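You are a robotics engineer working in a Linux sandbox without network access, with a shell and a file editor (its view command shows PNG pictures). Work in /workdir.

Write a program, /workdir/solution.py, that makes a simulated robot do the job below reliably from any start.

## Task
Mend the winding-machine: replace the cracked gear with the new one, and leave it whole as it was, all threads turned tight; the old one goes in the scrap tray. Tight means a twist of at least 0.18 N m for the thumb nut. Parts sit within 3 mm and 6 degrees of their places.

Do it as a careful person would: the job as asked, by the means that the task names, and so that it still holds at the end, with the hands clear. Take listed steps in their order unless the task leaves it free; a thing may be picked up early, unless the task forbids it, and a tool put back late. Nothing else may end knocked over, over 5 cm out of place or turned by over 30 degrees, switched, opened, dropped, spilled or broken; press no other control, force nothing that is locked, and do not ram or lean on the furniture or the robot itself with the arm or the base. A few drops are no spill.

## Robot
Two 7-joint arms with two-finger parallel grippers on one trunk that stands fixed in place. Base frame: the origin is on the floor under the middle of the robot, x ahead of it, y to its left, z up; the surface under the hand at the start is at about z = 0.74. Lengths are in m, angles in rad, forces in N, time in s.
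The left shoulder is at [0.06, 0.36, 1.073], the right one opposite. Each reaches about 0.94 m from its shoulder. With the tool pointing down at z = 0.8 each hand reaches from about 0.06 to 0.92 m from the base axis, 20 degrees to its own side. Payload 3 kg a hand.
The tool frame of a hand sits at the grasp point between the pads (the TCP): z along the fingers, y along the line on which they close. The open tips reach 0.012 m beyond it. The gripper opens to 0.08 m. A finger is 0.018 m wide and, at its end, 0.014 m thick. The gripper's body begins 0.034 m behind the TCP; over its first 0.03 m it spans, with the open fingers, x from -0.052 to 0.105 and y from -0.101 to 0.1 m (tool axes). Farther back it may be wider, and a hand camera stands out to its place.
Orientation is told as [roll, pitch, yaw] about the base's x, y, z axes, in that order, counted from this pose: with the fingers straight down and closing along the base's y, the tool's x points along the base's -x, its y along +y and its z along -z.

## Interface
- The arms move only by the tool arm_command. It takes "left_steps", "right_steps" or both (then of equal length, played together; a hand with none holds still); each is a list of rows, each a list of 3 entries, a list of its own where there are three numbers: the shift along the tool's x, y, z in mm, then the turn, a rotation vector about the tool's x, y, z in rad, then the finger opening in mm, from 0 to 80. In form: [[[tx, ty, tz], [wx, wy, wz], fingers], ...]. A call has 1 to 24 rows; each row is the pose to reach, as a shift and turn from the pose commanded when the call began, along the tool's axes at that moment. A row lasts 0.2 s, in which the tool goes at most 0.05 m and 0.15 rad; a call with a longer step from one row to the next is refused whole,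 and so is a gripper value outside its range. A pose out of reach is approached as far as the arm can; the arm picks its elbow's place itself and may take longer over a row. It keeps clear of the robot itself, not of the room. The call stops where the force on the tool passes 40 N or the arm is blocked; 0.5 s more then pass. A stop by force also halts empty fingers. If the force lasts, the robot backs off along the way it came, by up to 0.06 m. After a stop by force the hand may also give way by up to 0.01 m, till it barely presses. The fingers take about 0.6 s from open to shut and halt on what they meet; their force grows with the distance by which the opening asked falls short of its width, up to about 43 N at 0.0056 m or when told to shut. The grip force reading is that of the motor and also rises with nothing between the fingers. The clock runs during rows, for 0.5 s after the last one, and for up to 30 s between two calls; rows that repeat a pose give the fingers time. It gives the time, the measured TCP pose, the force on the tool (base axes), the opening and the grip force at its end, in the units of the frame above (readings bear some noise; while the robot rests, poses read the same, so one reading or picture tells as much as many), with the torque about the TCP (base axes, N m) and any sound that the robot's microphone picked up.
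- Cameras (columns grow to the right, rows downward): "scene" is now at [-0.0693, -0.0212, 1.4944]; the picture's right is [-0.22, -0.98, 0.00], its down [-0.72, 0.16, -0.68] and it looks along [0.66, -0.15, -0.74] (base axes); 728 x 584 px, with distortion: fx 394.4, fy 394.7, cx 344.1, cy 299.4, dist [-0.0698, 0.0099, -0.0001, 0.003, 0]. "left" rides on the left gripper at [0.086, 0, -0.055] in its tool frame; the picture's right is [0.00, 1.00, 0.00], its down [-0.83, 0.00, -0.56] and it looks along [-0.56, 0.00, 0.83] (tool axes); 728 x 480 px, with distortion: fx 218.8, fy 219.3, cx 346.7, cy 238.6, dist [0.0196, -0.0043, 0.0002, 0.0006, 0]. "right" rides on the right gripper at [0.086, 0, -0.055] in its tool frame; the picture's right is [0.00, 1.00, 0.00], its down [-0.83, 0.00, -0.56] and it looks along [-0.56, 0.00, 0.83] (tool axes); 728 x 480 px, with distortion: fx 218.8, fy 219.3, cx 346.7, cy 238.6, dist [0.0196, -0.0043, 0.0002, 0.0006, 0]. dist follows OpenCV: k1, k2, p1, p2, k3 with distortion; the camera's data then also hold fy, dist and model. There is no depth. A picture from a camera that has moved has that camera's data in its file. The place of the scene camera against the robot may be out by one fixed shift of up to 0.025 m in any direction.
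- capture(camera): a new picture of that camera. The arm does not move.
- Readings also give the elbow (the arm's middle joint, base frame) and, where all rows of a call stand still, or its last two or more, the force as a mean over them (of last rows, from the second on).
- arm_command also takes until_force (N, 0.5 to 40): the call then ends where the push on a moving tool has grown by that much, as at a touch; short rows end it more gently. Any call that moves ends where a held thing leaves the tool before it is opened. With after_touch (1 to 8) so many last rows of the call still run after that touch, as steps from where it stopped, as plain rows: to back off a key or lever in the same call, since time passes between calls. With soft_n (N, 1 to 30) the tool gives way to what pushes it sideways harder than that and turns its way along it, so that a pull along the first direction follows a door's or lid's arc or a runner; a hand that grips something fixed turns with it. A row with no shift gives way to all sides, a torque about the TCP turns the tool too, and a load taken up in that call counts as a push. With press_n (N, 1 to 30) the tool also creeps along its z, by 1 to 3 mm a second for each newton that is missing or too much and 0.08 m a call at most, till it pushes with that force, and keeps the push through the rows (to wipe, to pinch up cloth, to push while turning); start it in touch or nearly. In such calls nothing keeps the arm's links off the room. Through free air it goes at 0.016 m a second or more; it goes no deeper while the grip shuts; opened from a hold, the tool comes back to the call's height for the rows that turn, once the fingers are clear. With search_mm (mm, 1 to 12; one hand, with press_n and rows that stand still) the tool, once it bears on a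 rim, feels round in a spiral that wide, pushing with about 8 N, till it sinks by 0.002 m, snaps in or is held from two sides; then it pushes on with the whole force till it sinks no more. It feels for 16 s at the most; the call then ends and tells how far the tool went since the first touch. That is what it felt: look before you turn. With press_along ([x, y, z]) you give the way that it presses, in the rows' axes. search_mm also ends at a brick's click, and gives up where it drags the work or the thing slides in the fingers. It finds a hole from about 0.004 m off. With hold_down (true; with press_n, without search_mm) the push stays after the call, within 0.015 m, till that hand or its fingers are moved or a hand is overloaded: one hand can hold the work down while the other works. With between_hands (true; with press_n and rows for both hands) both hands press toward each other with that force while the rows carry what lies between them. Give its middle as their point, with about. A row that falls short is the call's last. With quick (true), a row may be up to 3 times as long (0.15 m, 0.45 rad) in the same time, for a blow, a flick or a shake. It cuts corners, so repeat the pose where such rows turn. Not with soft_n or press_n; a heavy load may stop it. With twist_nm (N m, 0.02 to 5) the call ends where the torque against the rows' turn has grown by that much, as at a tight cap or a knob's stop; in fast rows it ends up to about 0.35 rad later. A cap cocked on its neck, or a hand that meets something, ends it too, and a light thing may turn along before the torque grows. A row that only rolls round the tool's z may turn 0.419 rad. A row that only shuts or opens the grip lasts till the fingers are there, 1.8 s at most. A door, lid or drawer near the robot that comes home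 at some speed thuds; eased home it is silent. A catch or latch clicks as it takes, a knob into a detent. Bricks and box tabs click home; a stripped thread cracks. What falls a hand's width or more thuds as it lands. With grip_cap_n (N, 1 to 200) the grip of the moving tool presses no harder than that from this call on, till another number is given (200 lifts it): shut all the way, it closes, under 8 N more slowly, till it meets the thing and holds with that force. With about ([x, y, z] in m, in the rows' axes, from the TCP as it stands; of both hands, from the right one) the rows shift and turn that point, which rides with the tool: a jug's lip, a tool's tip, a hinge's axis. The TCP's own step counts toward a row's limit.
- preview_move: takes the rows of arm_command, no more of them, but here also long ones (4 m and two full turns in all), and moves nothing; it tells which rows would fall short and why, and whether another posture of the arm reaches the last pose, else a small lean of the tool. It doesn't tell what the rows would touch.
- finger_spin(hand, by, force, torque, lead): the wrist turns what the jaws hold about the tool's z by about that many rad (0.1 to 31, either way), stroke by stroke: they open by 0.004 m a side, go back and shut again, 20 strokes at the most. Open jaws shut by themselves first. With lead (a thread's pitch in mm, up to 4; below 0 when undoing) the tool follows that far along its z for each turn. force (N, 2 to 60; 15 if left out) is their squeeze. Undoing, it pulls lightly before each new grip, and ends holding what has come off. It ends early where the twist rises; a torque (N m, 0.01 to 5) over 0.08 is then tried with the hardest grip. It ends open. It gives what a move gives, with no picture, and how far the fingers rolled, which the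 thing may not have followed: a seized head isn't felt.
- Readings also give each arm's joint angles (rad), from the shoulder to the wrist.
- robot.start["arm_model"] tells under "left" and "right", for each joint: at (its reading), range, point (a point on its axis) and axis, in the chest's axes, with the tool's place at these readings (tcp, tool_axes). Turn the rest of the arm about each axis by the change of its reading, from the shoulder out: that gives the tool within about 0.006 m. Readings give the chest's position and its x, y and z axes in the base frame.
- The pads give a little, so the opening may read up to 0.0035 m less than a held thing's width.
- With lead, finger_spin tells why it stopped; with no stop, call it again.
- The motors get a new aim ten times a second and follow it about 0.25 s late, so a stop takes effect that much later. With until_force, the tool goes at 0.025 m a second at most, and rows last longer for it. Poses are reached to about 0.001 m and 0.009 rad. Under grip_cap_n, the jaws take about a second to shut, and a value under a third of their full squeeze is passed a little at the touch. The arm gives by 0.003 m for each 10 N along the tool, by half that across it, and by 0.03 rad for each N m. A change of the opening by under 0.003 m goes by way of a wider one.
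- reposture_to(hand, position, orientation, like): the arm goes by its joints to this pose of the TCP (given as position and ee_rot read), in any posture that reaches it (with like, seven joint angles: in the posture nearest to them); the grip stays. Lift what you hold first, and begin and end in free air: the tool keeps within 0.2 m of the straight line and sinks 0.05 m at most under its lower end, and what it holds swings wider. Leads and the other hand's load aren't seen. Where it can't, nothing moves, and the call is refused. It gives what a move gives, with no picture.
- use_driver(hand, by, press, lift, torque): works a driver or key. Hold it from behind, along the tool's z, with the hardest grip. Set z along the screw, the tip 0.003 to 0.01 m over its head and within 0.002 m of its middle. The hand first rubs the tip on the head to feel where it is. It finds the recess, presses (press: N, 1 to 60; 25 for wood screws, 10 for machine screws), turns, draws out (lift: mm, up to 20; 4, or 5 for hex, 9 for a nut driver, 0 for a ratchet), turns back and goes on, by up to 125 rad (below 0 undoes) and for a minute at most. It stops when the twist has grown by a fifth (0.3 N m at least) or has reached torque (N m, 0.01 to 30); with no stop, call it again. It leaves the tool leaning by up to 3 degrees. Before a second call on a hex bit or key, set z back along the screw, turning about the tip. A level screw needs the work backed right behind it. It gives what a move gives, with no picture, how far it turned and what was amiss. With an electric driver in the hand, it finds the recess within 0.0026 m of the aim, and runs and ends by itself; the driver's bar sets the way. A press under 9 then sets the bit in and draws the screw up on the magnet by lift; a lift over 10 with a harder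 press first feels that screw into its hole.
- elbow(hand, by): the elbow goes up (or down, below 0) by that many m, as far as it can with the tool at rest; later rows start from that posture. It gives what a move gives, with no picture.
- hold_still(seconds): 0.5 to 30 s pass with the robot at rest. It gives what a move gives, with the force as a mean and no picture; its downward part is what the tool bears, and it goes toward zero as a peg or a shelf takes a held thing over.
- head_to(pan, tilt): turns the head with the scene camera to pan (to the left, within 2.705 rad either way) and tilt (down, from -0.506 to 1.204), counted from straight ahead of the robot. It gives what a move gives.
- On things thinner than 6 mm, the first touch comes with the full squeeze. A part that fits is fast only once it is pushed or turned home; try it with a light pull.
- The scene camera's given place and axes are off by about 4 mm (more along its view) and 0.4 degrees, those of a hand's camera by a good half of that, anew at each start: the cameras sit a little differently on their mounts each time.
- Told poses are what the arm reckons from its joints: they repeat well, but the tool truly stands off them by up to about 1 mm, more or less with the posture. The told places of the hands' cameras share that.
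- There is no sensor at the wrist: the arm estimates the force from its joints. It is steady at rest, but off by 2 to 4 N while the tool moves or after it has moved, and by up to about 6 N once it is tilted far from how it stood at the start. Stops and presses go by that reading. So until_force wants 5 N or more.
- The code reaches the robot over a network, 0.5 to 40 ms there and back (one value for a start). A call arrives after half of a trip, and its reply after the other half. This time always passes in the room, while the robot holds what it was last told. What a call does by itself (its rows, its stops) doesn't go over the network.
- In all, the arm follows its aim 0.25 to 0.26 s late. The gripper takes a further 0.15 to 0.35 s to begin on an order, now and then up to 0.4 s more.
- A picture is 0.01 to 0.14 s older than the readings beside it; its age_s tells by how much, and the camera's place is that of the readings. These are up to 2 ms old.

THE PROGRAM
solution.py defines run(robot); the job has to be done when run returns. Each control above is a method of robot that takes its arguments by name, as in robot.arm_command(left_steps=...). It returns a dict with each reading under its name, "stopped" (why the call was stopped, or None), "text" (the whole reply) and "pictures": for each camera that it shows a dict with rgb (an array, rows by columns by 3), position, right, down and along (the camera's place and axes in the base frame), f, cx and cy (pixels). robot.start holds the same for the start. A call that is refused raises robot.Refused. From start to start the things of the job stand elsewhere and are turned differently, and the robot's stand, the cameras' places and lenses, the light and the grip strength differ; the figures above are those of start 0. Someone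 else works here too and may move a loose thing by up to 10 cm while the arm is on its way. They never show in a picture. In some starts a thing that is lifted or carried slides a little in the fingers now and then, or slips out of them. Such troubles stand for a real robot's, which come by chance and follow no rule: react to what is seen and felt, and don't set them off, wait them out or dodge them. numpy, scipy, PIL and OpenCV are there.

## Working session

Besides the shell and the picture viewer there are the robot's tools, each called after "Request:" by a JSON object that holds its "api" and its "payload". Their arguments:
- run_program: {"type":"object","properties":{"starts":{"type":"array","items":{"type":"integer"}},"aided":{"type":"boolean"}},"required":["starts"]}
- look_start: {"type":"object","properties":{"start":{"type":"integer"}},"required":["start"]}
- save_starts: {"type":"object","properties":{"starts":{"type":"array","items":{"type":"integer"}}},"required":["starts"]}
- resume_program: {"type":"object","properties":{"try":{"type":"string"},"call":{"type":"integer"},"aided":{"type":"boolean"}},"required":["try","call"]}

Start 0 reads:
time_s: 0.0
left_position: [0.5728, 0.1676, 1.0632]
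left_ee_rot: [0.0, 0.0, 0.0]
left_ft_force: [0.0, 0.0, 0.0]
left_wrist_torque: [0.0, 0.0, 0.0]
left_gripper_width: 0.08
left_grip_force: 0.0
left_joint angles: [0.283, 0.009, 0.075, 2.079, -0.002, 1.054, 0.36]
left_elbow: [0.14, 0.33, 1.3879]
right_position: [0.5945, -0.3207, 1.0105]
right_ee_rot: [0.0, -0.002, -0.002]
right_ft_force: [0.0, 0.0, 0.0]
right_wrist_torque: [0.0, 0.0, 0.0]
right_gripper_width: 0.08
right_grip_force: 0.1
right_joint angles: [0.079, 0.033, -0.005, 2.192, 0.0, 0.915, 0.075]
right_elbow: [0.153, -0.3531, 1.3859]
chest position: [-0.0, 0.0, 1.073]
chest axes: [[1.0, -0.0002, 0.0], [0.0002, 1.0, 0.0], [0.0, 0.0, 1.0]]
head pan, tilt: [-0.22, 0.827]
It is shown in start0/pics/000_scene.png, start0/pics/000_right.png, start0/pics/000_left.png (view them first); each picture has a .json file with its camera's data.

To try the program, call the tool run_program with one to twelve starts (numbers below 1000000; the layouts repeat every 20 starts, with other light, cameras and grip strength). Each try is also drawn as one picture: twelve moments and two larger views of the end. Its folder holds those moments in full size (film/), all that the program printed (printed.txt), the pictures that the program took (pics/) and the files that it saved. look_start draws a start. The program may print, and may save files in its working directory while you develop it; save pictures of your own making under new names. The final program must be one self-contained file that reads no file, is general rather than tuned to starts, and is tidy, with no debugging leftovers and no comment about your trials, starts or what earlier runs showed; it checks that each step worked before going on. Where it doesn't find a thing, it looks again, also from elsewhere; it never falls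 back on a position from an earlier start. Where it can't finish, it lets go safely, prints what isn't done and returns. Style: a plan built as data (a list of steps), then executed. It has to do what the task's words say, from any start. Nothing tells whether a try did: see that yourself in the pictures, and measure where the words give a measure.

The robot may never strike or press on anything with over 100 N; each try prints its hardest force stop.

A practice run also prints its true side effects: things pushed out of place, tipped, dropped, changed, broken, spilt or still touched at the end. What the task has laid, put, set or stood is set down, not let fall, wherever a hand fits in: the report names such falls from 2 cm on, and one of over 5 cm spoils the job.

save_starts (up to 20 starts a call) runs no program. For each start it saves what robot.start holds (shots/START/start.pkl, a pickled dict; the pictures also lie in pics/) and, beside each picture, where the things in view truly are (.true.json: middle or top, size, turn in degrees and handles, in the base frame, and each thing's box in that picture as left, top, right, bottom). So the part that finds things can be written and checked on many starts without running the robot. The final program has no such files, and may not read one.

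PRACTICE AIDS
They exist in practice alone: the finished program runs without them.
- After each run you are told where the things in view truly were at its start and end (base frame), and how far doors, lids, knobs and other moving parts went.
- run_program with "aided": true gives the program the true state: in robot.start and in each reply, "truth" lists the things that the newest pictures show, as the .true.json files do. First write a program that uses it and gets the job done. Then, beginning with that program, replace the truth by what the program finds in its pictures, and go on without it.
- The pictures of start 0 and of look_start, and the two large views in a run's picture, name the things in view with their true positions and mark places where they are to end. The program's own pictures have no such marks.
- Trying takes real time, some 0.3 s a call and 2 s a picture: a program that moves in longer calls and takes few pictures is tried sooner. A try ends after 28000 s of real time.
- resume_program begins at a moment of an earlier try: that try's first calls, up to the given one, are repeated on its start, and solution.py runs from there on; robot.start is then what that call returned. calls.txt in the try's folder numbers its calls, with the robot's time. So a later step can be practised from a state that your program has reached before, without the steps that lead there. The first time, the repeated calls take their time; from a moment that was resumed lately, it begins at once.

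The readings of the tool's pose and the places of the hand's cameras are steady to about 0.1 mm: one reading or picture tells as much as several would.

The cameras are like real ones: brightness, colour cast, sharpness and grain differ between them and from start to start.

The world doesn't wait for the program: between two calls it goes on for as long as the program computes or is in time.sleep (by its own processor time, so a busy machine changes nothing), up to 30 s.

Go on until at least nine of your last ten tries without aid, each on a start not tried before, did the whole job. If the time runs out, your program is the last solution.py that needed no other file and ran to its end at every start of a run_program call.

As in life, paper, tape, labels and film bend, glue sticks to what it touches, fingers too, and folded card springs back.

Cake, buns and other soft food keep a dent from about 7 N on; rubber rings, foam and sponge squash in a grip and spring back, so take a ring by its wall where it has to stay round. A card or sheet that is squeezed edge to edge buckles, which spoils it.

```bash
cd /workdir && ls -laR . | head -50 && cat start0/pics/*.json && nproc && free -g && python3 -V
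```

```text
.:
total 16
drwxr-xr-x  4 agent agent 4096 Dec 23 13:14 .
drwxr-xr-x 22 root  root  4096 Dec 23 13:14 ..
drwxr-xr-x  2 agent agent 4096 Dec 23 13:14 pics
drwxr-xr-x  3 agent agent 4096 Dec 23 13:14 start0

./pics:
total 8
drwxr-xr-x 2 agent agent 4096 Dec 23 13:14 .
drwxr-xr-x 4 agent agent 4096 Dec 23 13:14 ..

./start0:
total 12
drwxr-xr-x 3 agent agent 4096 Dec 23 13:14 .
drwxr-xr-x 4 agent agent 4096 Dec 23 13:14 ..
drwxr-xr-x 2 agent agent 4096 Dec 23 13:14 pics

./start0/pics:
total 1576
drwxr-xr-x 2 agent agent   4096 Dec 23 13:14 .
drwxr-xr-x 3 agent agent   4096 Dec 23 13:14 ..
-rw-r--r-- 1 agent agent    272 Jan  1  1970 000_left.json
-rw-r--r-- 1 agent agent 490524 Jan  1  1970 000_left.png
-rw-r--r-- 1 agent agent    273 Jan  1  1970 000_right.json
-rw-r--r-- 1 agent agent 479933 Jan  1  1970 000_right.png
-rw-r--r-- 1 agent agent    277 Jan  1  1970 000_scene.json
-rw-r--r-- 1 agent agent 616120 Jan  1  1970 000_scene.png
{"position": [0.4873, 0.1675, 1.1181], "right": [0.0002, 1.0, -0.0], "down": [0.8274, -0.0001, 0.5616], "along": [0.5616, -0.0002, -0.8274], "f": 218.8, "cx": 346.7, "cy": 238.6, "fy": 219.3, "dist": [0.0196, -0.0043, 0.0002, 0.0006, 0], "model": "radial", "age_s": 0.046}{"position": [0.509, -0.3212, 1.0657], "right": [0.0009, 1.0, -0.0008], "down": [0.8265, -0.0003, 0.563], "along": [0.563, -0.0012, -0.8265], "f": 218.8, "cx": 346.7, "cy": 238.6, "fy": 219.3, "dist": [0.0196, -0.0043, 0.0002, 0.0006, 0], "model": "radial", "age_s": 0.027}{"position": [-0.0693, -0.0212, 1.4944], "right": [-0.2186, -0.9758, 0.0], "down": [-0.7181, 0.1609, -0.6771], "along": [0.6607, -0.148, -0.7359], "f": 394.4, "cx": 344.1, "cy": 299.4, "fy": 394.7, "dist": [-0.0698, 0.0099, -0.0001, 0.003, 0], "model": "radial", "age_s": 0.04}2
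               total        used        free      shared  buff/cache   available
Mem:               3           0           3           0           0           3
Swap:              0           0           0
Python 3.13.15
```

View /workdir/start0/pics/000_scene.png

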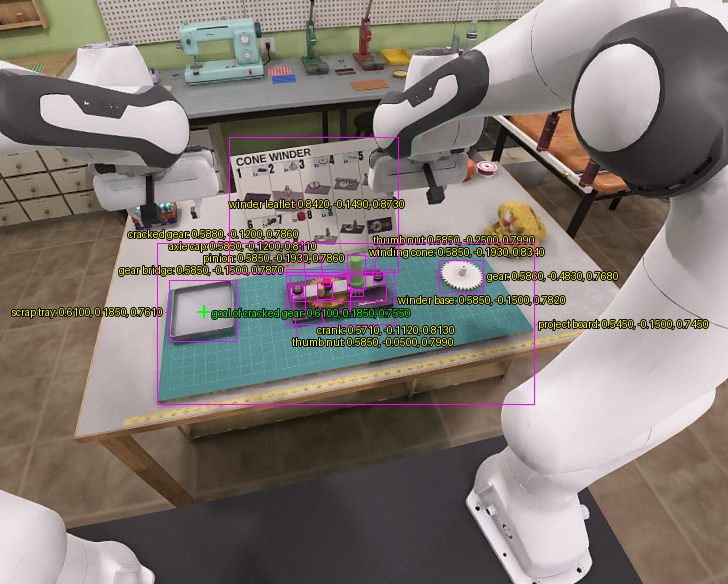

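View /workdir/start0/pics/000_right.png

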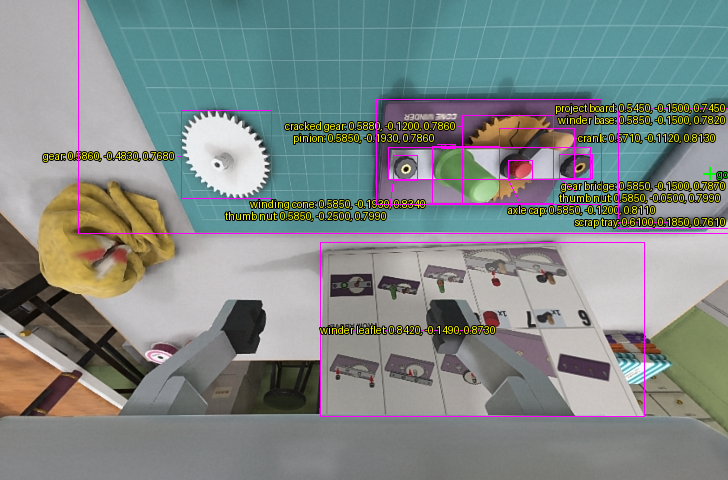

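View /workdir/start0/pics/000_left.png

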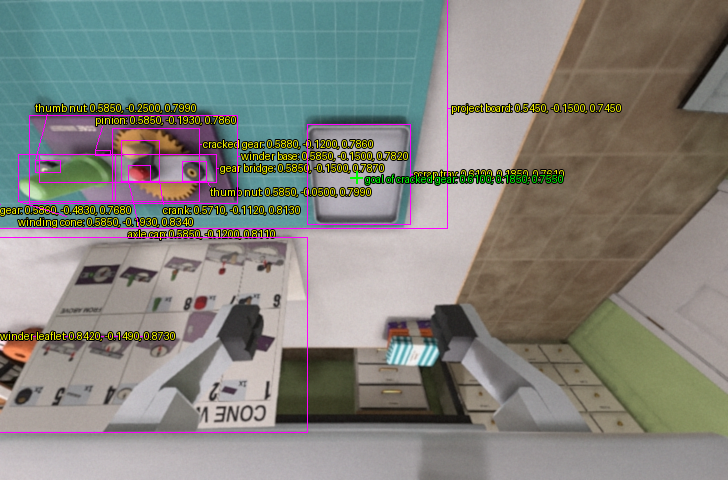

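Request:
{"api": "save_starts", "payload": {"starts": [0,1,2,3,4,5,6,7,8,9,10,11,12,13,14,15,16,17,18,19]}}

```text
shots/0: start.pkl, pics/000_scene.true.json, pics/000_right.true.json, pics/000_left.true.json
shots/1: start.pkl, pics/000_scene.true.json, pics/000_right.true.json, pics/000_left.true.json
shots/2: start.pkl, pics/000_scene.true.json, pics/000_right.true.json, pics/000_left.true.json
shots/3: start.pkl, pics/000_scene.true.json, pics/000_right.true.json, pics/000_left.true.json
shots/4: start.pkl, pics/000_scene.true.json, pics/000_right.true.json, pics/000_left.true.json
shots/5: start.pkl, pics/000_scene.true.json, pics/000_right.true.json, pics/000_left.true.json
shots/6: start.pkl, pics/000_scene.true.json, pics/000_right.true.json, pics/000_left.true.json
shots/7: start.pkl, pics/000_scene.true.json, pics/000_right.true.json, pics/000_left.true.json
shots/8: start.pkl, pics/000_scene.true.json, pics/000_right.true.json, pics/000_left.true.json
shots/9: start.pkl, pics/000_scene.true.json, pics/000_right.true.json, pics/000_left.true.json
shots/10: start.pkl, pics/000_scene.true.json, pics/000_right.true.json, pics/000_left.true.json
shots/11: start.pkl, pics/000_scene.true.json, pics/000_right.true.json, pics/000_left.true.json
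shots/12: start.pkl, pics/000_scene.true.json, pics/000_right.true.json, pics/000_left.true.json
shots/13: start.pkl, pics/000_scene.true.json, pics/000_right.true.json, pics/000_left.true.json
shots/14: start.pkl, pics/000_scene.true.json, pics/000_right.true.json, pics/000_left.true.json
shots/15: start.pkl, pics/000_scene.true.json, pics/000_right.true.json, pics/000_left.true.json
shots/16: start.pkl, pics/000_scene.true.json, pics/000_right.true.json, pics/000_left.true.json
shots/17: start.pkl, pics/000_scene.true.json, pics/000_right.true.json, pics/000_left.true.json
shots/18: start.pkl, pics/000_scene.true.json, pics/000_right.true.json, pics/000_left.true.json
shots/19: start.pkl, pics/000_scene.true.json, pics/000_right.true.json, pics/000_left.true.json
```

```bash
cd /workdir && ls -R shots/0 && cat shots/0/pics/000_scene.true.json && python3 -c "
import pickle
d=pickle.load(open('shots/0/start.pkl','rb'))
for k,v in d.items():
    if k=='pictures':
        for c,p in v.items(): print(c,{a:(b if a!='rgb' else b.shape) for a,b in p.items()})
    else: print(k,':',v)
"; pip list 2>/dev/null
```

```text
shots/0:
pics
start.pkl

shots/0/pics:
000_left.json
000_left.png
000_left.true.json
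000_right.json
000_right.png
000_right.true.json
000_scene.json
000_scene.png
000_scene.true.json
{"time_s": 0.0, "things": [{"name": "pinion", "centre": [0.585, -0.193, 0.786], "size": [0.041, 0.041, 0.035], "yaw": -75.0, "tilt": 0, "foot_top_z": [0.769, 0.804], "box": [351, 290, 363, 296]}, {"name": "gear", "centre": [0.586, -0.483, 0.768], "size": [0.113, 0.113, 0.035], "yaw": 34.0, "tilt": 0, "foot_top_z": [0.751, 0.786], "box": [439, 260, 483, 292]}, {"name": "gear bridge", "centre": [0.585, -0.15, 0.787], "size": [0.232, 0.036, 0.008], "yaw": -90.0, "tilt": 0, "foot_top_z": [0.783, 0.791], "box": [290, 275, 386, 301]}, {"name": "crank", "centre": [0.571, -0.112, 0.813], "size": [0.055, 0.028, 0.04], "yaw": 150.0, "tilt": 3, "foot_top_z": [0.791, 0.834], "box": [317, 282, 332, 299]}, {"name": "winding cone", "centre": [0.585, -0.193, 0.834], "size": [0.044, 0.045, 0.082], "yaw": -75.0, "tilt": 0, "foot_top_z": [0.793, 0.875], "box": [347, 255, 365, 289]}, {"name": "axle cap", "centre": [0.585, -0.12, 0.811], "size": [0.018, 0.018, 0.013], "yaw": -90.0, "tilt": 0, "foot_top_z": [0.805, 0.818], "box": [323, 278, 330, 286]}, {"name": "thumb nut", "centre": [0.585, -0.05, 0.799], "size": [0.026, 0.026, 0.016], "yaw": -90.0, "tilt": 0, "foot_top_z": [0.791, 0.807], "box": [292, 285, 303, 295]}, {"name": "thumb nut", "centre": [0.585, -0.25, 0.799], "size": [0.026, 0.026, 0.016], "yaw": -90.0, "tilt": 0, "foot_top_z": [0.791, 0.807], "box": [373, 272, 383, 282]}, {"name": "cracked gear", "centre": [0.588, -0.12, 0.786], "size": [0.113, 0.108, 0.035], "yaw": -90.0, "tilt": 0, "foot_top_z": [0.769, 0.804], "box": [305, 276, 350, 311]}, {"name": "scrap tray", "top": [0.61, 0.185, 0.755], "size": [0.14, 0.15], "yaw": -90.0}, {"name": "winder base", "centre": [0.585, -0.15, 0.782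], "size": [0.25, 0.13, 0.062], "yaw": -90.0, "tilt": 0, "foot_top_z": [0.751, 0.813], "box": [286, 269, 394, 324]}, {"name": "scrap tray", "centre": [0.61, 0.185, 0.761], "size": [0.15, 0.16, 0.02], "yaw": -90.0, "tilt": 0, "foot_top_z": [0.751, 0.771], "box": [169, 280, 236, 341]}, {"name": "project board", "centre": [0.545, -0.15, 0.745], "size": [0.86, 0.33, 0.011], "yaw": -90.0, "tilt": 0, "foot_top_z": [0.74, 0.751], "box": [157, 243, 534, 404]}, {"name": "winder leaflet", "centre": [0.842, -0.149, 0.873], "size": [0.42, 0.193, 0.265], "yaw": -87.0, "tilt": 0, "foot_top_z": [0.74, 1.005], "box": [229, 137, 398, 272]}]}stopped : None
text : time_s: 0.0
left_position: [0.5728, 0.1676, 1.0632]
left_ee_rot: [0.0, 0.0, 0.0]
left_ft_force: [0.0, 0.0, 0.0]
left_wrist_torque: [0.0, 0.0, 0.0]
left_gripper_width: 0.08
left_grip_force: 0.0
left_joint angles: [0.283, 0.009, 0.075, 2.079, -0.002, 1.054, 0.36]
left_elbow: [0.14, 0.33, 1.3879]
right_position: [0.5945, -0.3207, 1.0105]
right_ee_rot: [0.0, -0.002, -0.002]
right_ft_force: [0.0, 0.0, 0.0]
right_wrist_torque: [0.0, 0.0, 0.0]
right_gripper_width: 0.08
right_grip_force: 0.1
right_joint angles: [0.079, 0.033, -0.005, 2.192, 0.0, 0.915, 0.075]
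right_elbow: [0.153, -0.3531, 1.3859]
chest position: [-0.0, 0.0, 1.073]
chest axes: [[1.0, -0.0002, 0.0], [0.0002, 1.0, 0.0], [0.0, 0.0, 1.0]]
head pan, tilt: [-0.22, 0.827]
time_s : 0.0
left_position : [0.5728, 0.1676, 1.0632]
left_ee_rot : [0.0, 0.0, 0.0]
left_ft_force : [0.0, 0.0, 0.0]
left_wrist_torque : [0.0, 0.0, 0.0]
left_gripper_width : 0.08
left_grip_force : 0.0
left_joint angles : [0.283, 0.009, 0.075, 2.079, -0.002, 1.054, 0.36]
left_elbow : [0.14, 0.33, 1.3879]
right_position : [0.5945, -0.3207, 1.0105]
right_ee_rot : [0.0, -0.002, -0.002]
right_ft_force : [0.0, 0.0, 0.0]
right_wrist_torque : [0.0, 0.0, 0.0]
right_gripper_width : 0.08
right_grip_force : 0.1
right_joint angles : [0.079, 0.033, -0.005, 2.192, 0.0, 0.915, 0.075]
right_elbow : [0.153, -0.3531, 1.3859]
chest position : [-0.0, 0.0, 1.073]
chest axes : [[1.0, -0.0002, 0.0], [0.0002, 1.0, 0.0], [0.0, 0.0, 1.0]]
head pan, tilt : [-0.22, 0.827]
scene {'position': array([-0.0693, -0.0212,  1.4944]), 'right': array([-0.2186, -0.9758,  0.    ]), 'down': array([-0.7181,  0.1609, -0.6771]), 'along': array([ 0.6607, -0.148 , -0.7359]), 'f': 394.4, 'cx': 344.1, 'cy': 299.4, 'fy': 394.7, 'dist': array([-0.0698,  0.0099, -0.0001,  0.003 ,  0.    ]), 'model': 'radial', 'age_s': 0.04, 'rgb': (584, 728, 3)}
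right {'position': array([ 0.509 , -0.3212,  1.0657]), 'right': array([ 9.e-04,  1.e+00, -8.e-04]), 'down': array([ 8.265e-01, -3.000e-04,  5.630e-01]), 'along': array([ 0.563 , -0.0012, -0.8265]), 'f': 218.8, 'cx': 346.7, 'cy': 238.6, 'fy': 219.3, 'dist': array([ 0.0196, -0.0043,  0.0002,  0.0006,  0.    ]), 'model': 'radial', 'age_s': 0.027, 'rgb': (480, 728, 3)}
left {'position': array([0.4873, 0.1675, 1.1181]), 'right': array([ 2.e-04,  1.e+00, -0.e+00]), 'down': array([ 8.274e-01, -1.000e-04,  5.616e-01]), 'along': array([ 5.616e-01, -2.000e-04, -8.274e-01]), 'f': 218.8, 'cx': 346.7, 'cy': 238.6, 'fy': 219.3, 'dist': array([ 0.0196, -0.0043,  0.0002,  0.0006,  0.    ]), 'model': 'radial', 'age_s': 0.046, 'rgb': (480, 728, 3)}
arm_model : {'left': {'at': [0.28309, 0.00855, 0.07575, 2.07904, -0.00122, 1.05453, 0.35884], 'range': [[-2.86234, 2.86234], [-1.72788, 1.72788], [-2.86234, 2.86234], [0.10472, 3.03687], [-2.86234, 2.86234], [-0.57596, 3.12414], [-3.64774, 2.07694]], 'point': [[0.06, 0.36, 0.0], [0.06, 0.36, 0.0], [0.0626, 0.3592, 0.316], [0.1399, 0.3303, 0.3153], [0.4906, 0.1986, 0.1973], [0.4906, 0.1986, 0.1973], [0.5729, 0.1677, 0.0902]], 'axis': [[0.0, 0.0, -1.0], [0.2793, 0.9602, 0.0], [-0.0083, 0.0024, -1.0], [0.3512, 0.9363, -0.0007], [-0.8139, 0.3056, 0.4941], [0.3517, 0.9361, 0.0004], [0.0004, -0.0006, 1.0]], 'slides': [False, False, False, False, False, False, False], 'tcp': [0.5729, 0.1678, -0.0098], 'tool_axes': [[-1.0, 0.0006, 0.0004], [0.0006, 1.0, 0.0006], [-0.0004, 0.0006, -1.0]]}, 'right': {'at': [0.07837, 0.03299, -0.00471, 2.19301, -0.00035, 0.9142, 0.07505], 'range': [[-2.86234, 2.86234], [-1.72788, 1.72788], [-2.86234, 2.86234], [0.10472, 3.03687], [-2.86234, 2.86234], [-0.57596, 3.12414], [-3.64774, 2.07694]], 'point': [[0.06, -0.36, 0.0],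 [0.06, -0.36, 0.0], [0.0704, -0.3592, 0.3158], [0.1526, -0.3531, 0.3131], [0.5064, -0.327, 0.1446], [0.5064, -0.327, 0.1446], [0.5943, -0.3206, 0.0377]], 'axis': [[0.0, 0.0, 1.0], [-0.0782, 0.9969, 0.0], [0.0328, 0.0026, 0.9995], [-0.0736, 0.9973, -0.0002], [0.7909, 0.0582, -0.6092], [-0.0738, 0.9973, -0.0004], [0.0015, -0.0003, -1.0]], 'slides': [False, False, False, False, False, False, False], 'tcp': [0.5945, -0.3206, -0.0623], 'tool_axes': [[-1.0, 0.0011, -0.0015], [0.0011, 1.0, -0.0003], [0.0015, -0.0003, -1.0]]}}
```

```bash
cd /workdir && python3 -c "
import pickle,json
for s in range(20):
    d=pickle.load(open(f'shots/{s}/start.pkl','rb'))
    print('=====',s,d['left_position'],d['left_ee_rot'],d['right_position'],d['right_ee_rot'],d['chest position'],d['head pan, tilt'],[ (c,p['f'],p['rgb'].shape) for c,p in d['pictures'].items()])
    seen={}
    for c in ['scene','left','right']:
        for t in json.load(open(f'shots/{s}/pics/000_{c}.true.json'))['things']:
            if 'centre' in t: seen[(t['name'],tuple(t['centre']))]=t
    for k in sorted(seen):
        t=seen[k]; print('  ',t['name'],t['centre'],t['size'],t['yaw'],t['tilt'],t['foot_top_z'])
"; python3 -c "import cv2,scipy,numpy;print(cv2.__version__,scipy.__version__,numpy.__version__)"; python3 -c "import matplotlib"; python3 -c "import mujoco"
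```

```text
===== 0 [0.5728, 0.1676, 1.0632] [0.0, 0.0, 0.0] [0.5945, -0.3207, 1.0105] [0.0, -0.002, -0.002] [-0.0, 0.0, 1.073] [-0.22, 0.827] [('scene', 394.4, (584, 728, 3)), ('right', 218.8, (480, 728, 3)), ('left', 218.8, (480, 728, 3))]
   axle cap [0.585, -0.12, 0.811] [0.018, 0.018, 0.013] -90.0 0 [0.805, 0.818]
   cracked gear [0.588, -0.12, 0.786] [0.113, 0.108, 0.035] -90.0 0 [0.769, 0.804]
   crank [0.571, -0.112, 0.813] [0.055, 0.028, 0.04] 150.0 3 [0.791, 0.834]
   gear [0.586, -0.483, 0.768] [0.113, 0.113, 0.035] 34.0 0 [0.751, 0.786]
   gear bridge [0.585, -0.15, 0.787] [0.232, 0.036, 0.008] -90.0 0 [0.783, 0.791]
   pinion [0.585, -0.193, 0.786] [0.041, 0.041, 0.035] -75.0 0 [0.769, 0.804]
   project board [0.545, -0.15, 0.745] [0.86, 0.33, 0.011] -90.0 0 [0.74, 0.751]
   scrap tray [0.61, 0.185, 0.761] [0.15, 0.16, 0.02] -90.0 0 [0.751, 0.771]
   thumb nut [0.585, -0.25, 0.799] [0.026, 0.026, 0.016] -90.0 0 [0.791, 0.807]
   thumb nut [0.585, -0.05, 0.799] [0.026, 0.026, 0.016] -90.0 0 [0.791, 0.807]
   winder base [0.585, -0.15, 0.782] [0.25, 0.13, 0.062] -90.0 0 [0.751, 0.813]
   winder leaflet [0.842, -0.149, 0.873] [0.42, 0.193, 0.265] -87.0 0 [0.74, 1.005]
   winding cone [0.585, -0.193, 0.834] [0.044, 0.045, 0.082] -75.0 0 [0.793, 0.875]
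===== 1 [0.5001, 0.2125, 1.0225] [0.001, 0.002, -0.002] [0.4943, -0.2625, 0.9994] [0.0, 0.0, 0.0] [-0.0, -0.0001, 1.073] [-0.164, 0.888] [('scene', 348.4, (584, 728, 3)), ('right', 218.8, (480, 728, 3)), ('left', 218.8, (480, 728, 3))]
   axle cap [0.535, -0.07, 0.811] [0.018, 0.018, 0.013] -90.0 0 [0.805, 0.818]
   cracked gear [0.538, -0.07, 0.786] [0.113, 0.108, 0.035] -90.0 0 [0.769, 0.804]
   crank [0.521, -0.062, 0.813] [0.055, 0.028, 0.04] 150.0 3 [0.791, 0.834]
   gear [0.481, -0.346, 0.768] [0.113, 0.113, 0.035] -9.0 0 [0.751, 0.786]
   gear bridge [0.535, -0.1, 0.787] [0.232, 0.036, 0.008] -90.0 0 [0.783, 0.791]
   pinion [0.535, -0.143, 0.786] [0.041, 0.041, 0.035] -75.0 0 [0.769, 0.804]
   project board [0.495, -0.1, 0.745] [0.86, 0.33, 0.011] -90.0 0 [0.74, 0.751]
   scrap tray [0.56, 0.235, 0.761] [0.15, 0.16, 0.02] -90.0 0 [0.751, 0.771]
   thumb nut [0.535, -0.2, 0.799] [0.026, 0.026, 0.016] -90.0 0 [0.791, 0.807]
   thumb nut [0.535, 0.0, 0.799] [0.026, 0.026, 0.016] -90.0 0 [0.791, 0.807]
   winder base [0.535, -0.1, 0.782] [0.25, 0.13, 0.062] -90.0 0 [0.751, 0.813]
   winder leaflet [0.795, -0.115, 0.873] [0.42, 0.193, 0.265] -94.0 0 [0.74, 1.005]
   winding cone [0.535, -0.143, 0.834] [0.044, 0.045, 0.082] -75.0 0 [0.793, 0.875]
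===== 2 [0.5619, 0.1101, 1.0071] [0.0, 0.0, 0.0] [0.484, -0.3136, 1.0105] [0.0, 0.0, -0.002] [0.0, -0.0001, 1.0731] [-0.129, 0.822] [('scene', 365.0, (584, 728, 3)), ('right', 218.8, (480, 728, 3)), ('left', 218.8, (480, 728, 3))]
   axle cap [0.585, -0.12, 0.811] [0.018, 0.018, 0.013] -90.0 0 [0.805, 0.818]
   cracked gear [0.588, -0.12, 0.786] [0.113, 0.108, 0.035] -90.0 0 [0.769, 0.804]
   crank [0.571, -0.112, 0.813] [0.055, 0.028, 0.04] 150.0 3 [0.791, 0.834]
   gear [0.557, -0.431, 0.768] [0.113, 0.113, 0.035] -152.0 0 [0.751, 0.786]
   gear bridge [0.585, -0.15, 0.787] [0.232, 0.036, 0.008] -90.0 0 [0.783, 0.791]
   pinion [0.585, -0.193, 0.786] [0.041, 0.041, 0.035] -75.0 0 [0.769, 0.804]
   project board [0.545, -0.15, 0.745] [0.86, 0.33, 0.011] -90.0 0 [0.74, 0.751]
   scrap tray [0.61, 0.185, 0.761] [0.15, 0.16, 0.02] -90.0 0 [0.751, 0.771]
   thumb nut [0.585, -0.25, 0.799] [0.026, 0.026, 0.016] -90.0 0 [0.791, 0.807]
   thumb nut [0.585, -0.05, 0.799] [0.026, 0.026, 0.016] -90.0 0 [0.791, 0.807]
   winder base [0.585, -0.15, 0.782] [0.25, 0.13, 0.062] -90.0 0 [0.751, 0.813]
   winder leaflet [0.865, -0.087, 0.873] [0.42, 0.193, 0.265] -101.0 0 [0.74, 1.005]
   winding cone [0.585, -0.193, 0.834] [0.044, 0.045, 0.082] -75.0 0 [0.793, 0.875]
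===== 3 [0.4094, 0.0349, 1.0528] [0.0, -0.002, -0.002] [0.4641, -0.3599, 1.0294] [0.0, 0.002, 0.0] [-0.0, -0.0001, 1.073] [-0.202, 0.78] [('scene', 344.8, (584, 728, 3)), ('right', 218.8, (480, 728, 3)), ('left', 218.8, (480, 728, 3))]
   axle cap [0.635, -0.22, 0.811] [0.018, 0.018, 0.013] -90.0 0 [0.805, 0.818]
   cracked gear [0.638, -0.22, 0.786] [0.113, 0.108, 0.035] -90.0 0 [0.769, 0.804]
   crank [0.621, -0.212, 0.813] [0.055, 0.028, 0.04] 150.0 3 [0.791, 0.834]
   gear [0.639, -0.571, 0.768] [0.113, 0.113, 0.035] 121.0 0 [0.751, 0.786]
   gear bridge [0.635, -0.25, 0.787] [0.232, 0.036, 0.008] -90.0 0 [0.783, 0.791]
   pinion [0.635, -0.293, 0.786] [0.041, 0.041, 0.035] -75.0 0 [0.769, 0.804]
   project board [0.595, -0.25, 0.745] [0.86, 0.33, 0.011] -90.0 0 [0.74, 0.751]
   scrap tray [0.66, 0.085, 0.761] [0.15, 0.16, 0.02] -90.0 0 [0.751, 0.771]
   thumb nut [0.635, -0.35, 0.799] [0.026, 0.026, 0.016] -90.0 0 [0.791, 0.807]
   thumb nut [0.635, -0.15, 0.799] [0.026, 0.026, 0.016] -90.0 0 [0.791, 0.807]
   winder base [0.635, -0.25, 0.782] [0.25, 0.13, 0.062] -90.0 0 [0.751, 0.813]
   winding cone [0.635, -0.293, 0.834] [0.044, 0.045, 0.082] -75.0 0 [0.793, 0.875]
===== 4 [0.4059, 0.0594, 1.0523] [0.0, 0.0, 0.0] [0.4959, -0.2816, 1.0926] [0.0, 0.002, -0.002] [-0.0002, 0.0001, 1.0728] [-0.248, 0.932] [('scene', 343.3, (584, 728, 3)), ('right', 218.8, (480, 728, 3)), ('left', 218.8, (480, 728, 3))]
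   axle cap [0.485, -0.12, 0.811] [0.018, 0.018, 0.013] -90.0 0 [0.805, 0.818]
   cracked gear [0.488, -0.12, 0.786] [0.113, 0.108, 0.035] -90.0 0 [0.769, 0.804]
   crank [0.471, -0.112, 0.813] [0.055, 0.028, 0.04] 150.0 3 [0.791, 0.834]
   gear [0.441, -0.372, 0.768] [0.113, 0.113, 0.035] -19.0 0 [0.751, 0.786]
   gear bridge [0.485, -0.15, 0.787] [0.232, 0.036, 0.008] -90.0 0 [0.783, 0.791]
   pinion [0.485, -0.193, 0.786] [0.041, 0.041, 0.035] -75.0 0 [0.769, 0.804]
   project board [0.445, -0.15, 0.745] [0.86, 0.33, 0.011] -90.0 0 [0.74, 0.751]
   scrap tray [0.51, 0.185, 0.761] [0.15, 0.16, 0.02] -90.0 0 [0.751, 0.771]
   thumb nut [0.485, -0.25, 0.799] [0.026, 0.026, 0.016] -90.0 0 [0.791, 0.807]
   thumb nut [0.485, -0.05, 0.799] [0.026, 0.026, 0.016] -90.0 0 [0.791, 0.807]
   winder base [0.485, -0.15, 0.782] [0.25, 0.13, 0.062] -90.0 0 [0.751, 0.813]
   winder leaflet [0.779, -0.142, 0.873] [0.42, 0.193, 0.265] -86.0 0 [0.74, 1.005]
   winding cone [0.485, -0.193, 0.834] [0.044, 0.045, 0.082] -75.0 0 [0.793, 0.875]
===== 5 [0.5536, 0.0265, 1.0303] [0.0, 0.0, 0.0] [0.4317, -0.3107, 1.0393] [0.0, 0.002, 0.0] [0.0001, 0.0001, 1.073] [-0.164, 0.841] [('scene', 321.6, (584, 728, 3)), ('right', 218.8, (480, 728, 3)), ('left', 218.8, (480, 728, 3))]
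   axle cap [0.535, -0.17, 0.811] [0.018, 0.018, 0.013] -90.0 0 [0.805, 0.818]
   cracked gear [0.538, -0.17, 0.786] [0.113, 0.108, 0.035] -90.0 0 [0.769, 0.804]
   crank [0.521, -0.162, 0.813] [0.055, 0.028, 0.04] 150.0 3 [0.791, 0.834]
   gear [0.589, -0.434, 0.768] [0.113, 0.113, 0.035] -61.0 0 [0.751, 0.786]
   gear bridge [0.535, -0.2, 0.787] [0.232, 0.036, 0.008] -90.0 0 [0.783, 0.791]
   pinion [0.535, -0.243, 0.786] [0.041, 0.041, 0.035] -75.0 0 [0.769, 0.804]
   project board [0.495, -0.2, 0.745] [0.86, 0.33, 0.011] -90.0 0 [0.74, 0.751]
   scrap tray [0.56, 0.135, 0.761] [0.15, 0.16, 0.02] -90.0 0 [0.751, 0.771]
   thumb nut [0.535, -0.3, 0.799] [0.026, 0.026, 0.016] -90.0 0 [0.791, 0.807]
   thumb nut [0.535, -0.1, 0.799] [0.026, 0.026, 0.016] -90.0 0 [0.791, 0.807]
   winder base [0.535, -0.2, 0.782] [0.25, 0.13, 0.062] -90.0 0 [0.751, 0.813]
   winder leaflet [0.819, -0.22, 0.873] [0.42, 0.193, 0.265] -81.0 0 [0.74, 1.005]
   winding cone [0.535, -0.243, 0.834] [0.044, 0.045, 0.082] -75.0 0 [0.793, 0.875]
===== 6 [0.5376, 0.2346, 1.0476] [0.0, 0.0, 0.0] [0.6311, -0.2788, 1.0013] [0.002, 0.0, 0.0] [-0.0001, -0.0001, 1.0733] [-0.014, 0.784] [('scene', 354.9, (584, 728, 3)), ('right', 218.8, (480, 728, 3)), ('left', 218.8, (480, 728, 3))]
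   axle cap [0.635, -0.02, 0.811] [0.018, 0.018, 0.013] -90.0 0 [0.805, 0.818]
   cracked gear [0.638, -0.02, 0.786] [0.113, 0.108, 0.035] -90.0 0 [0.769, 0.804]
   crank [0.621, -0.012, 0.813] [0.055, 0.028, 0.04] 150.0 3 [0.791, 0.834]
   gear [0.692, -0.332, 0.768] [0.113, 0.113, 0.035] 139.0 0 [0.751, 0.786]
   gear bridge [0.635, -0.05, 0.787] [0.232, 0.036, 0.008] -90.0 0 [0.783, 0.791]
   pinion [0.635, -0.093, 0.786] [0.041, 0.041, 0.035] -75.0 0 [0.769, 0.804]
   project board [0.595, -0.05, 0.745] [0.86, 0.33, 0.011] -90.0 0 [0.74, 0.751]
   scrap tray [0.66, 0.285, 0.761] [0.15, 0.16, 0.02] -90.0 0 [0.751, 0.771]
   thumb nut [0.635, -0.15, 0.799] [0.026, 0.026, 0.016] -90.0 0 [0.791, 0.807]
   thumb nut [0.635, 0.05, 0.799] [0.026, 0.026, 0.016] -90.0 0 [0.791, 0.807]
   winder base [0.635, -0.05, 0.782] [0.25, 0.13, 0.062] -90.0 0 [0.751, 0.813]
   winder leaflet [0.886, 0.005, 0.873] [0.42, 0.193, 0.265] -90.0 0 [0.74, 1.005]
   winding cone [0.635, -0.093, 0.834] [0.044, 0.045, 0.082] -75.0 0 [0.793, 0.875]
4.12.0 1.16.1 2.3.5Traceback (most recent call last):
  File "<string>", line 11, in <module>
    t=seen[k]; print('  ',t['name'],t['centre'],t['size'],t['yaw'],t['tilt'],t['foot_top_z'])
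                                                ~^^^^^^^^
KeyError: 'size'
Traceback (most recent call last):
  File "<string>", line 1, in <module>
    import matplotlib
ModuleNotFoundError: No module named 'matplotlib'
```

```bash
cd /workdir && mkdir -p v && python3 -c "
from PIL import Image
for k in range(4):
  W=Image.new('RGB',(728*3,584*2))
  for i in range(6):
    s=k*6+i
    if s<20: W.paste(Image.open(f'shots/{s}/pics/000_scene.png'),(728*(i%3),584*(i//3)))
  W.save(f'v/scenes{k}.png')
"
```

```text
(no output)
```

View /workdir/v/scenes0.png

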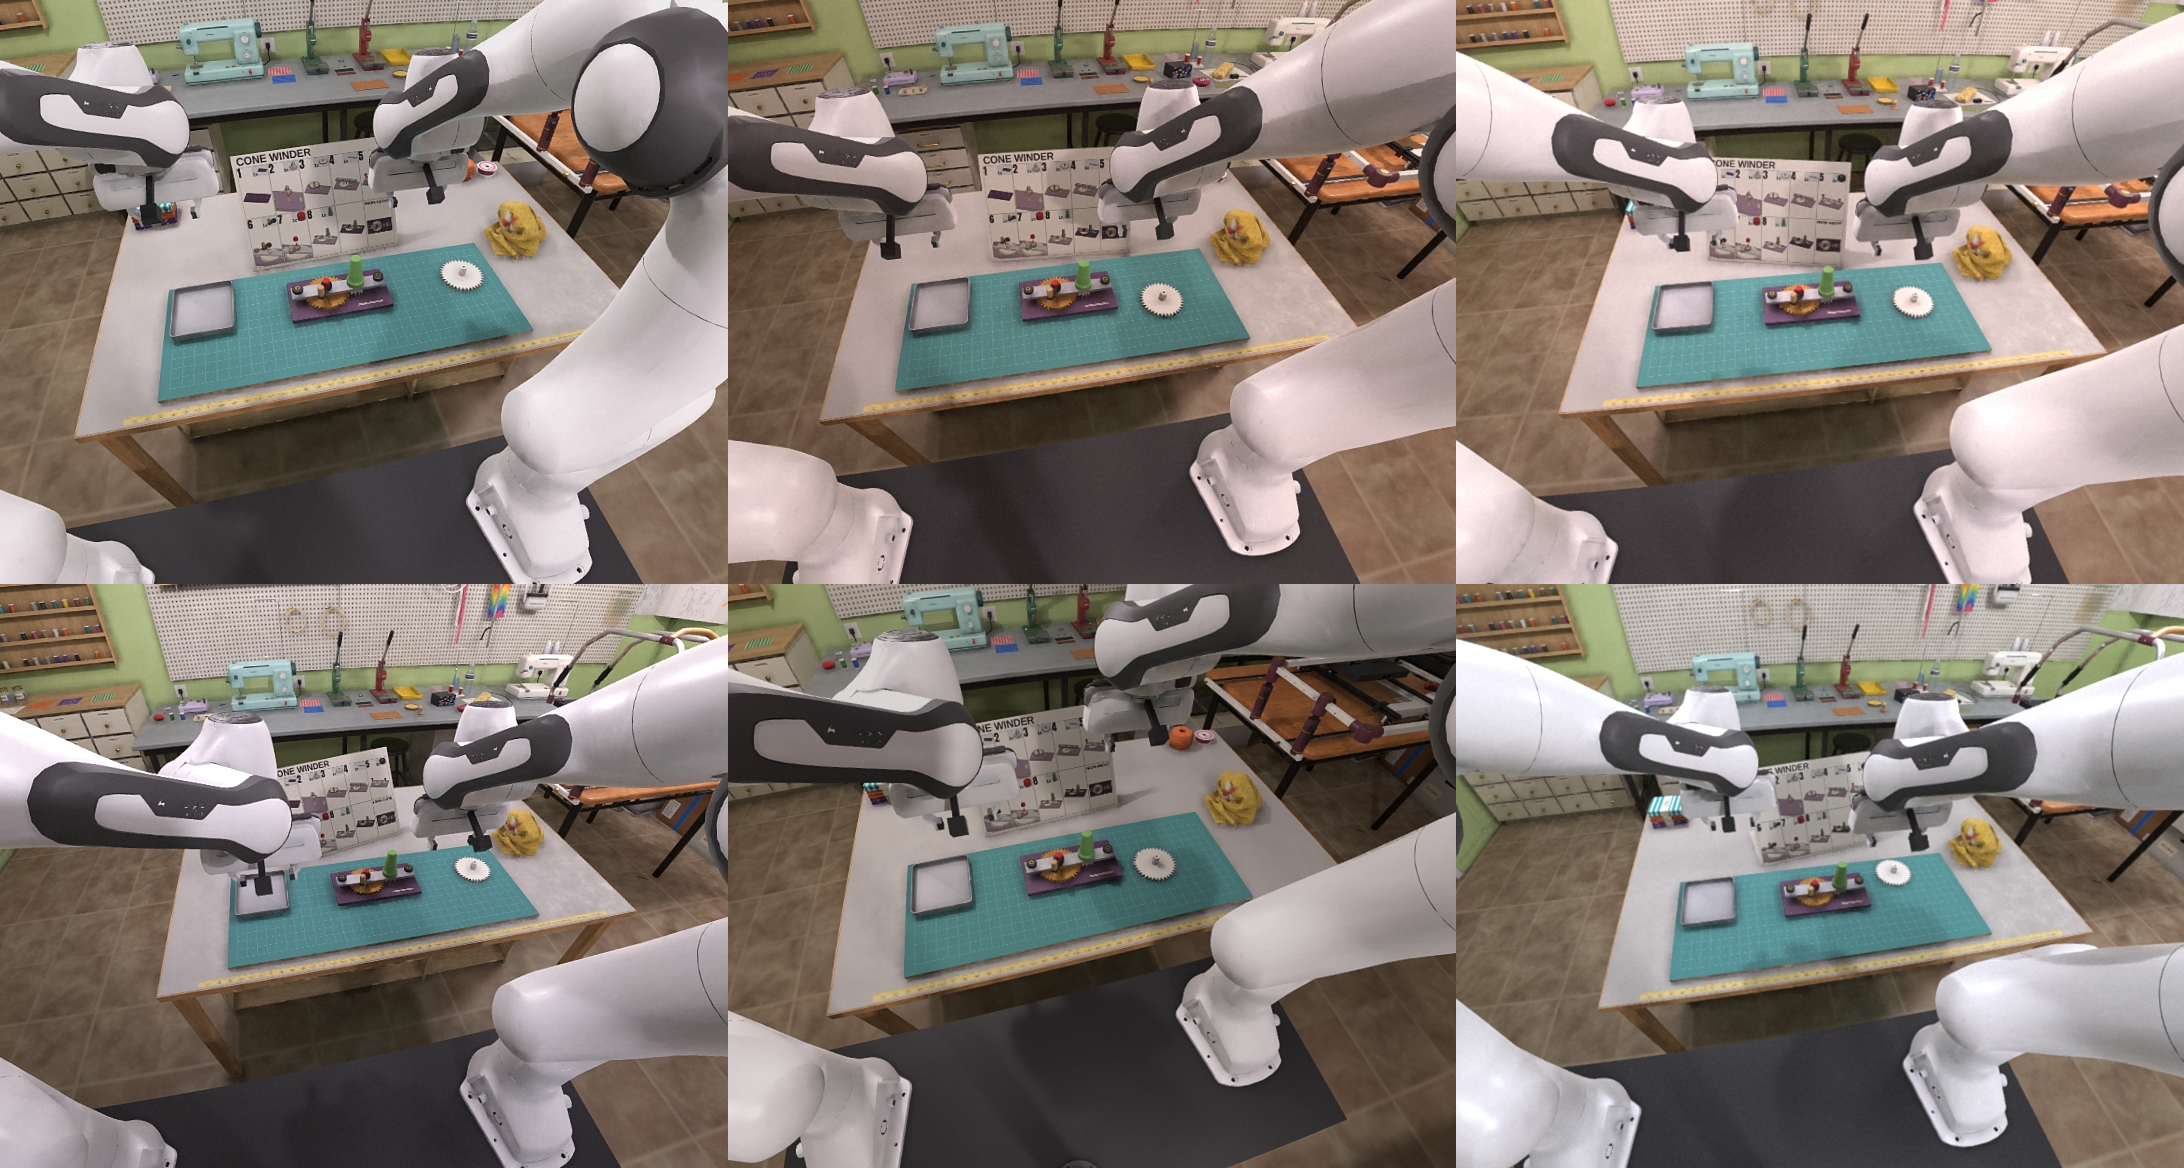

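```bash
cd /workdir && python3 -c "
import pickle,json
for s in range(20):
    d=pickle.load(open(f'shots/{s}/start.pkl','rb'))
    print('=====',s,d['left_position'],d['right_position'],d['head pan, tilt'],[ (p['f'],p['cx']) for c,p in d['pictures'].items()])
    seen={}
    for c in ['scene','left','right']:
        for t in json.load(open(f'shots/{s}/pics/000_{c}.true.json'))['things']:
            if 'centre' in t: seen[(t['name'],tuple(t['centre']))]=t
    o=[]
    for k in sorted(seen):
        t=seen[k]
        if 'size' not in t: print(t); continue
        if t['name'] in('gear','winder base','scrap tray','winder leaflet'): o.append(f\"{t['name'][-7:]} {t['centre']} {t['yaw']}\")
        elif t['name'] in ('crank','pinion','cracked gear'): o.append(f\"{t['name'][:5]} {t['yaw']}\")
        elif t['name'] not in ('axle cap','gear bridge','project board','thumb nut','winding cone'): o.append(f\"{t['name']} {t['centre']}\")
    print('   ',' | '.join(o))
"
```

```text
===== 0 [0.5728, 0.1676, 1.0632] [0.5945, -0.3207, 1.0105] [-0.22, 0.827] [(394.4, 344.1), (218.8, 346.7), (218.8, 346.7)]
    crack -90.0 | crank 150.0 | gear [0.586, -0.483, 0.768] 34.0 | pinio -75.0 | ap tray [0.61, 0.185, 0.761] -90.0 | er base [0.585, -0.15, 0.782] -90.0 | leaflet [0.842, -0.149, 0.873] -87.0
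===== 1 [0.5001, 0.2125, 1.0225] [0.4943, -0.2625, 0.9994] [-0.164, 0.888] [(348.4, 344.1), (218.8, 346.7), (218.8, 346.7)]
    crack -90.0 | crank 150.0 | gear [0.481, -0.346, 0.768] -9.0 | pinio -75.0 | ap tray [0.56, 0.235, 0.761] -90.0 | er base [0.535, -0.1, 0.782] -90.0 | leaflet [0.795, -0.115, 0.873] -94.0
===== 2 [0.5619, 0.1101, 1.0071] [0.484, -0.3136, 1.0105] [-0.129, 0.822] [(365.0, 344.1), (218.8, 346.7), (218.8, 346.7)]
    crack -90.0 | crank 150.0 | gear [0.557, -0.431, 0.768] -152.0 | pinio -75.0 | ap tray [0.61, 0.185, 0.761] -90.0 | er base [0.585, -0.15, 0.782] -90.0 | leaflet [0.865, -0.087, 0.873] -101.0
===== 3 [0.4094, 0.0349, 1.0528] [0.4641, -0.3599, 1.0294] [-0.202, 0.78] [(344.8, 344.1), (218.8, 346.7), (218.8, 346.7)]
    crack -90.0 | crank 150.0 | gear [0.639, -0.571, 0.768] 121.0 | pinio -75.0 | ap tray [0.66, 0.085, 0.761] -90.0 | er base [0.635, -0.25, 0.782] -90.0
===== 4 [0.4059, 0.0594, 1.0523] [0.4959, -0.2816, 1.0926] [-0.248, 0.932] [(343.3, 344.1), (218.8, 346.7), (218.8, 346.7)]
    crack -90.0 | crank 150.0 | gear [0.441, -0.372, 0.768] -19.0 | pinio -75.0 | ap tray [0.51, 0.185, 0.761] -90.0 | er base [0.485, -0.15, 0.782] -90.0 | leaflet [0.779, -0.142, 0.873] -86.0
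===== 5 [0.5536, 0.0265, 1.0303] [0.4317, -0.3107, 1.0393] [-0.164, 0.841] [(321.6, 344.1), (218.8, 346.7), (218.8, 346.7)]
    crack -90.0 | crank 150.0 | gear [0.589, -0.434, 0.768] -61.0 | pinio -75.0 | ap tray [0.56, 0.135, 0.761] -90.0 | er base [0.535, -0.2, 0.782] -90.0 | leaflet [0.819, -0.22, 0.873] -81.0
===== 6 [0.5376, 0.2346, 1.0476] [0.6311, -0.2788, 1.0013] [-0.014, 0.784] [(354.9, 344.1), (218.8, 346.7), (218.8, 346.7)]
{'name': 'yellow t-shirt', 'centre': [0.773, -0.621, 0.772], 'corners': [[0.872, -0.665, 0.742], [0.702, -0.521, 0.744], [0.672, -0.57, 0.744], [0.82, -0.739, 0.748]], 'top_z': 0.851, 'own_corners': [[0.694, -0.626, 0.741], [0.766, -0.617, 0.741], [0.822, -0.719, 0.741], [0.718, -0.544, 0.741]], 'lies_open': 0.2, 'neck': [0.857, -0.643, 0.745], 'box': [75, 192, 206, 311]}
    crack -90.0 | crank 150.0 | gear [0.692, -0.332, 0.768] 139.0 | pinio -75.0 | ap tray [0.66, 0.285, 0.761] -90.0 | er base [0.635, -0.05, 0.782] -90.0 | leaflet [0.886, 0.005, 0.873] -90.0
===== 7 [0.5928, 0.1541, 1.0604] [0.5067, -0.3602, 1.0102] [-0.096, 0.745] [(356.3, 344.1), (218.8, 346.7), (218.8, 346.7)]
    crack -90.0 | crank 150.0 | gear [0.771, -0.483, 0.768] -104.0 | pinio -75.0 | ap tray [0.71, 0.185, 0.761] -90.0 | er base [0.685, -0.15, 0.782] -90.0
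===== 8 [0.6259, 0.159, 1.0532] [0.4404, -0.2958, 1.0126] [-0.091, 0.817] [(395.8, 344.1), (218.8, 346.7), (218.8, 346.7)]
    crack -90.0 | crank 150.0 | gear [0.688, -0.467, 0.768] -79.0 | pinio -75.0 | ap tray [0.66, 0.135, 0.761] -90.0 | er base [0.635, -0.2, 0.782] -90.0
===== 9 [0.5323, 0.2489, 1.01] [0.6017, -0.2407, 1.0196] [-0.08, 0.815] [(418.2, 344.1), (218.8, 346.7), (218.8, 346.7)]
    crack -90.0 | crank 150.0 | gear [0.574, -0.324, 0.768] -45.0 | pinio -75.0 | ap tray [0.61, 0.285, 0.761] -90.0 | er base [0.585, -0.05, 0.782] -90.0 | leaflet [0.88, -0.072, 0.873] -89.0
===== 10 [0.5909, 0.1432, 0.9956] [0.5902, -0.2955, 1.0816] [-0.047, 0.901] [(365.3, 344.1), (218.8, 346.7), (218.8, 346.7)]
    crack -90.0 | crank 150.0 | gear [0.472, -0.368, 0.768] -81.0 | pinio -75.0 | ap tray [0.51, 0.235, 0.761] -90.0 | er base [0.485, -0.1, 0.782] -90.0 | leaflet [0.767, -0.176, 0.873] -94.0
===== 11 [0.649, 0.2175, 1.0129] [0.4667, -0.3574, 1.0998] [-0.236, 0.833] [(426.1, 344.1), (218.8, 346.7), (218.8, 346.7)]
    crack -90.0 | crank 150.0 | gear [0.507, -0.42, 0.768] -136.0 | pinio -75.0 | ap tray [0.56, 0.185, 0.761] -90.0 | striped fabric bundle [1.015, 0.344, 0.8] | er base [0.535, -0.15, 0.782] -90.0 | leaflet [0.796, -0.093, 0.873] -89.0
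===== 12 [0.6299, 0.2218, 1.0711] [0.5232, -0.3649, 1.0295] [-0.105, 0.78] [(323.9, 344.1), (218.8, 346.7), (218.8, 346.7)]
    crack -90.0 | crank 150.0 | gear [0.671, -0.455, 0.768] 124.0 | pinio -75.0 | ap tray [0.66, 0.185, 0.761] -90.0 | er base [0.635, -0.15, 0.782] -90.0
===== 13 [0.5538, 0.1988, 1.0883] [0.5623, -0.2909, 1.0733] [0.08, 0.604] [(421.2, 344.1), (218.8, 346.7), (218.8, 346.7)]
    crack -90.0 | crank 150.0 | gear [0.682, -0.276, 0.768] -152.0 | pinio -75.0 | ap tray [0.71, 0.285, 0.761] -90.0 | er base [0.685, -0.05, 0.782] -90.0
===== 14 [0.5995, 0.1714, 1.0784] [0.5249, -0.3651, 1.036] [-0.15, 0.853] [(362.1, 344.1), (218.8, 346.7), (218.8, 346.7)]
    crack -90.0 | crank 150.0 | gear [0.663, -0.445, 0.768] 90.0 | pinio -75.0 | ap tray [0.71, 0.185, 0.761] -90.0 | er base [0.685, -0.15, 0.782] -90.0
===== 15 [0.4076, 0.0488, 1.07] [0.4011, -0.3751, 1.1001] [-0.232, 0.785] [(325.8, 344.1), (218.8, 346.7), (218.8, 346.7)]
    crack -90.0 | crank 150.0 | gear [0.565, -0.461, 0.768] -103.0 | pinio -75.0 | ap tray [0.66, 0.085, 0.761] -90.0 | er base [0.635, -0.25, 0.782] -90.0
===== 16 [0.6226, -0.0062, 1.0571] [0.4443, -0.4512, 1.0239] [-0.365, 0.857] [(422.0, 344.1), (218.8, 346.7), (218.8, 346.7)]
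    crack -90.0 | crank 150.0 | gear [0.541, -0.554, 0.768] -155.0 | pinio -75.0 | ap tray [0.61, 0.085, 0.761] -90.0 | er base [0.585, -0.25, 0.782] -90.0 | leaflet [0.826, -0.187, 0.873] -91.0
===== 17 [0.5004, 0.1795, 1.0408] [0.4694, -0.314, 1.0032] [-0.152, 0.759] [(423.9, 344.1), (218.8, 346.7), (218.8, 346.7)]
    crack -90.0 | crank 150.0 | gear [0.701, -0.456, 0.768] -3.0 | pinio -75.0 | ap tray [0.71, 0.185, 0.761] -90.0 | er base [0.685, -0.15, 0.782] -90.0
===== 18 [0.5208, 0.1485, 1.001] [0.5643, -0.3169, 1.0217] [-0.131, 0.791] [(381.4, 344.1), (218.8, 346.7), (218.8, 346.7)]
    crack -90.0 | crank 150.0 | gear [0.651, -0.441, 0.768] 152.0 | pinio -75.0 | ap tray [0.66, 0.185, 0.761] -90.0 | er base [0.635, -0.15, 0.782] -90.0 | leaflet [0.894, -0.122, 0.873] -86.0
===== 19 [0.527, 0.1839, 1.0196] [0.5451, -0.373, 1.0192] [-0.155, 0.651] [(427.8, 344.1), (218.8, 346.7), (218.8, 346.7)]
    crack -90.0 | crank 150.0 | gear [0.596, -0.387, 0.768] -112.0 | pinio -75.0 | ap tray [0.66, 0.185, 0.761] -90.0 | er base [0.635, -0.15, 0.782] -90.0
```

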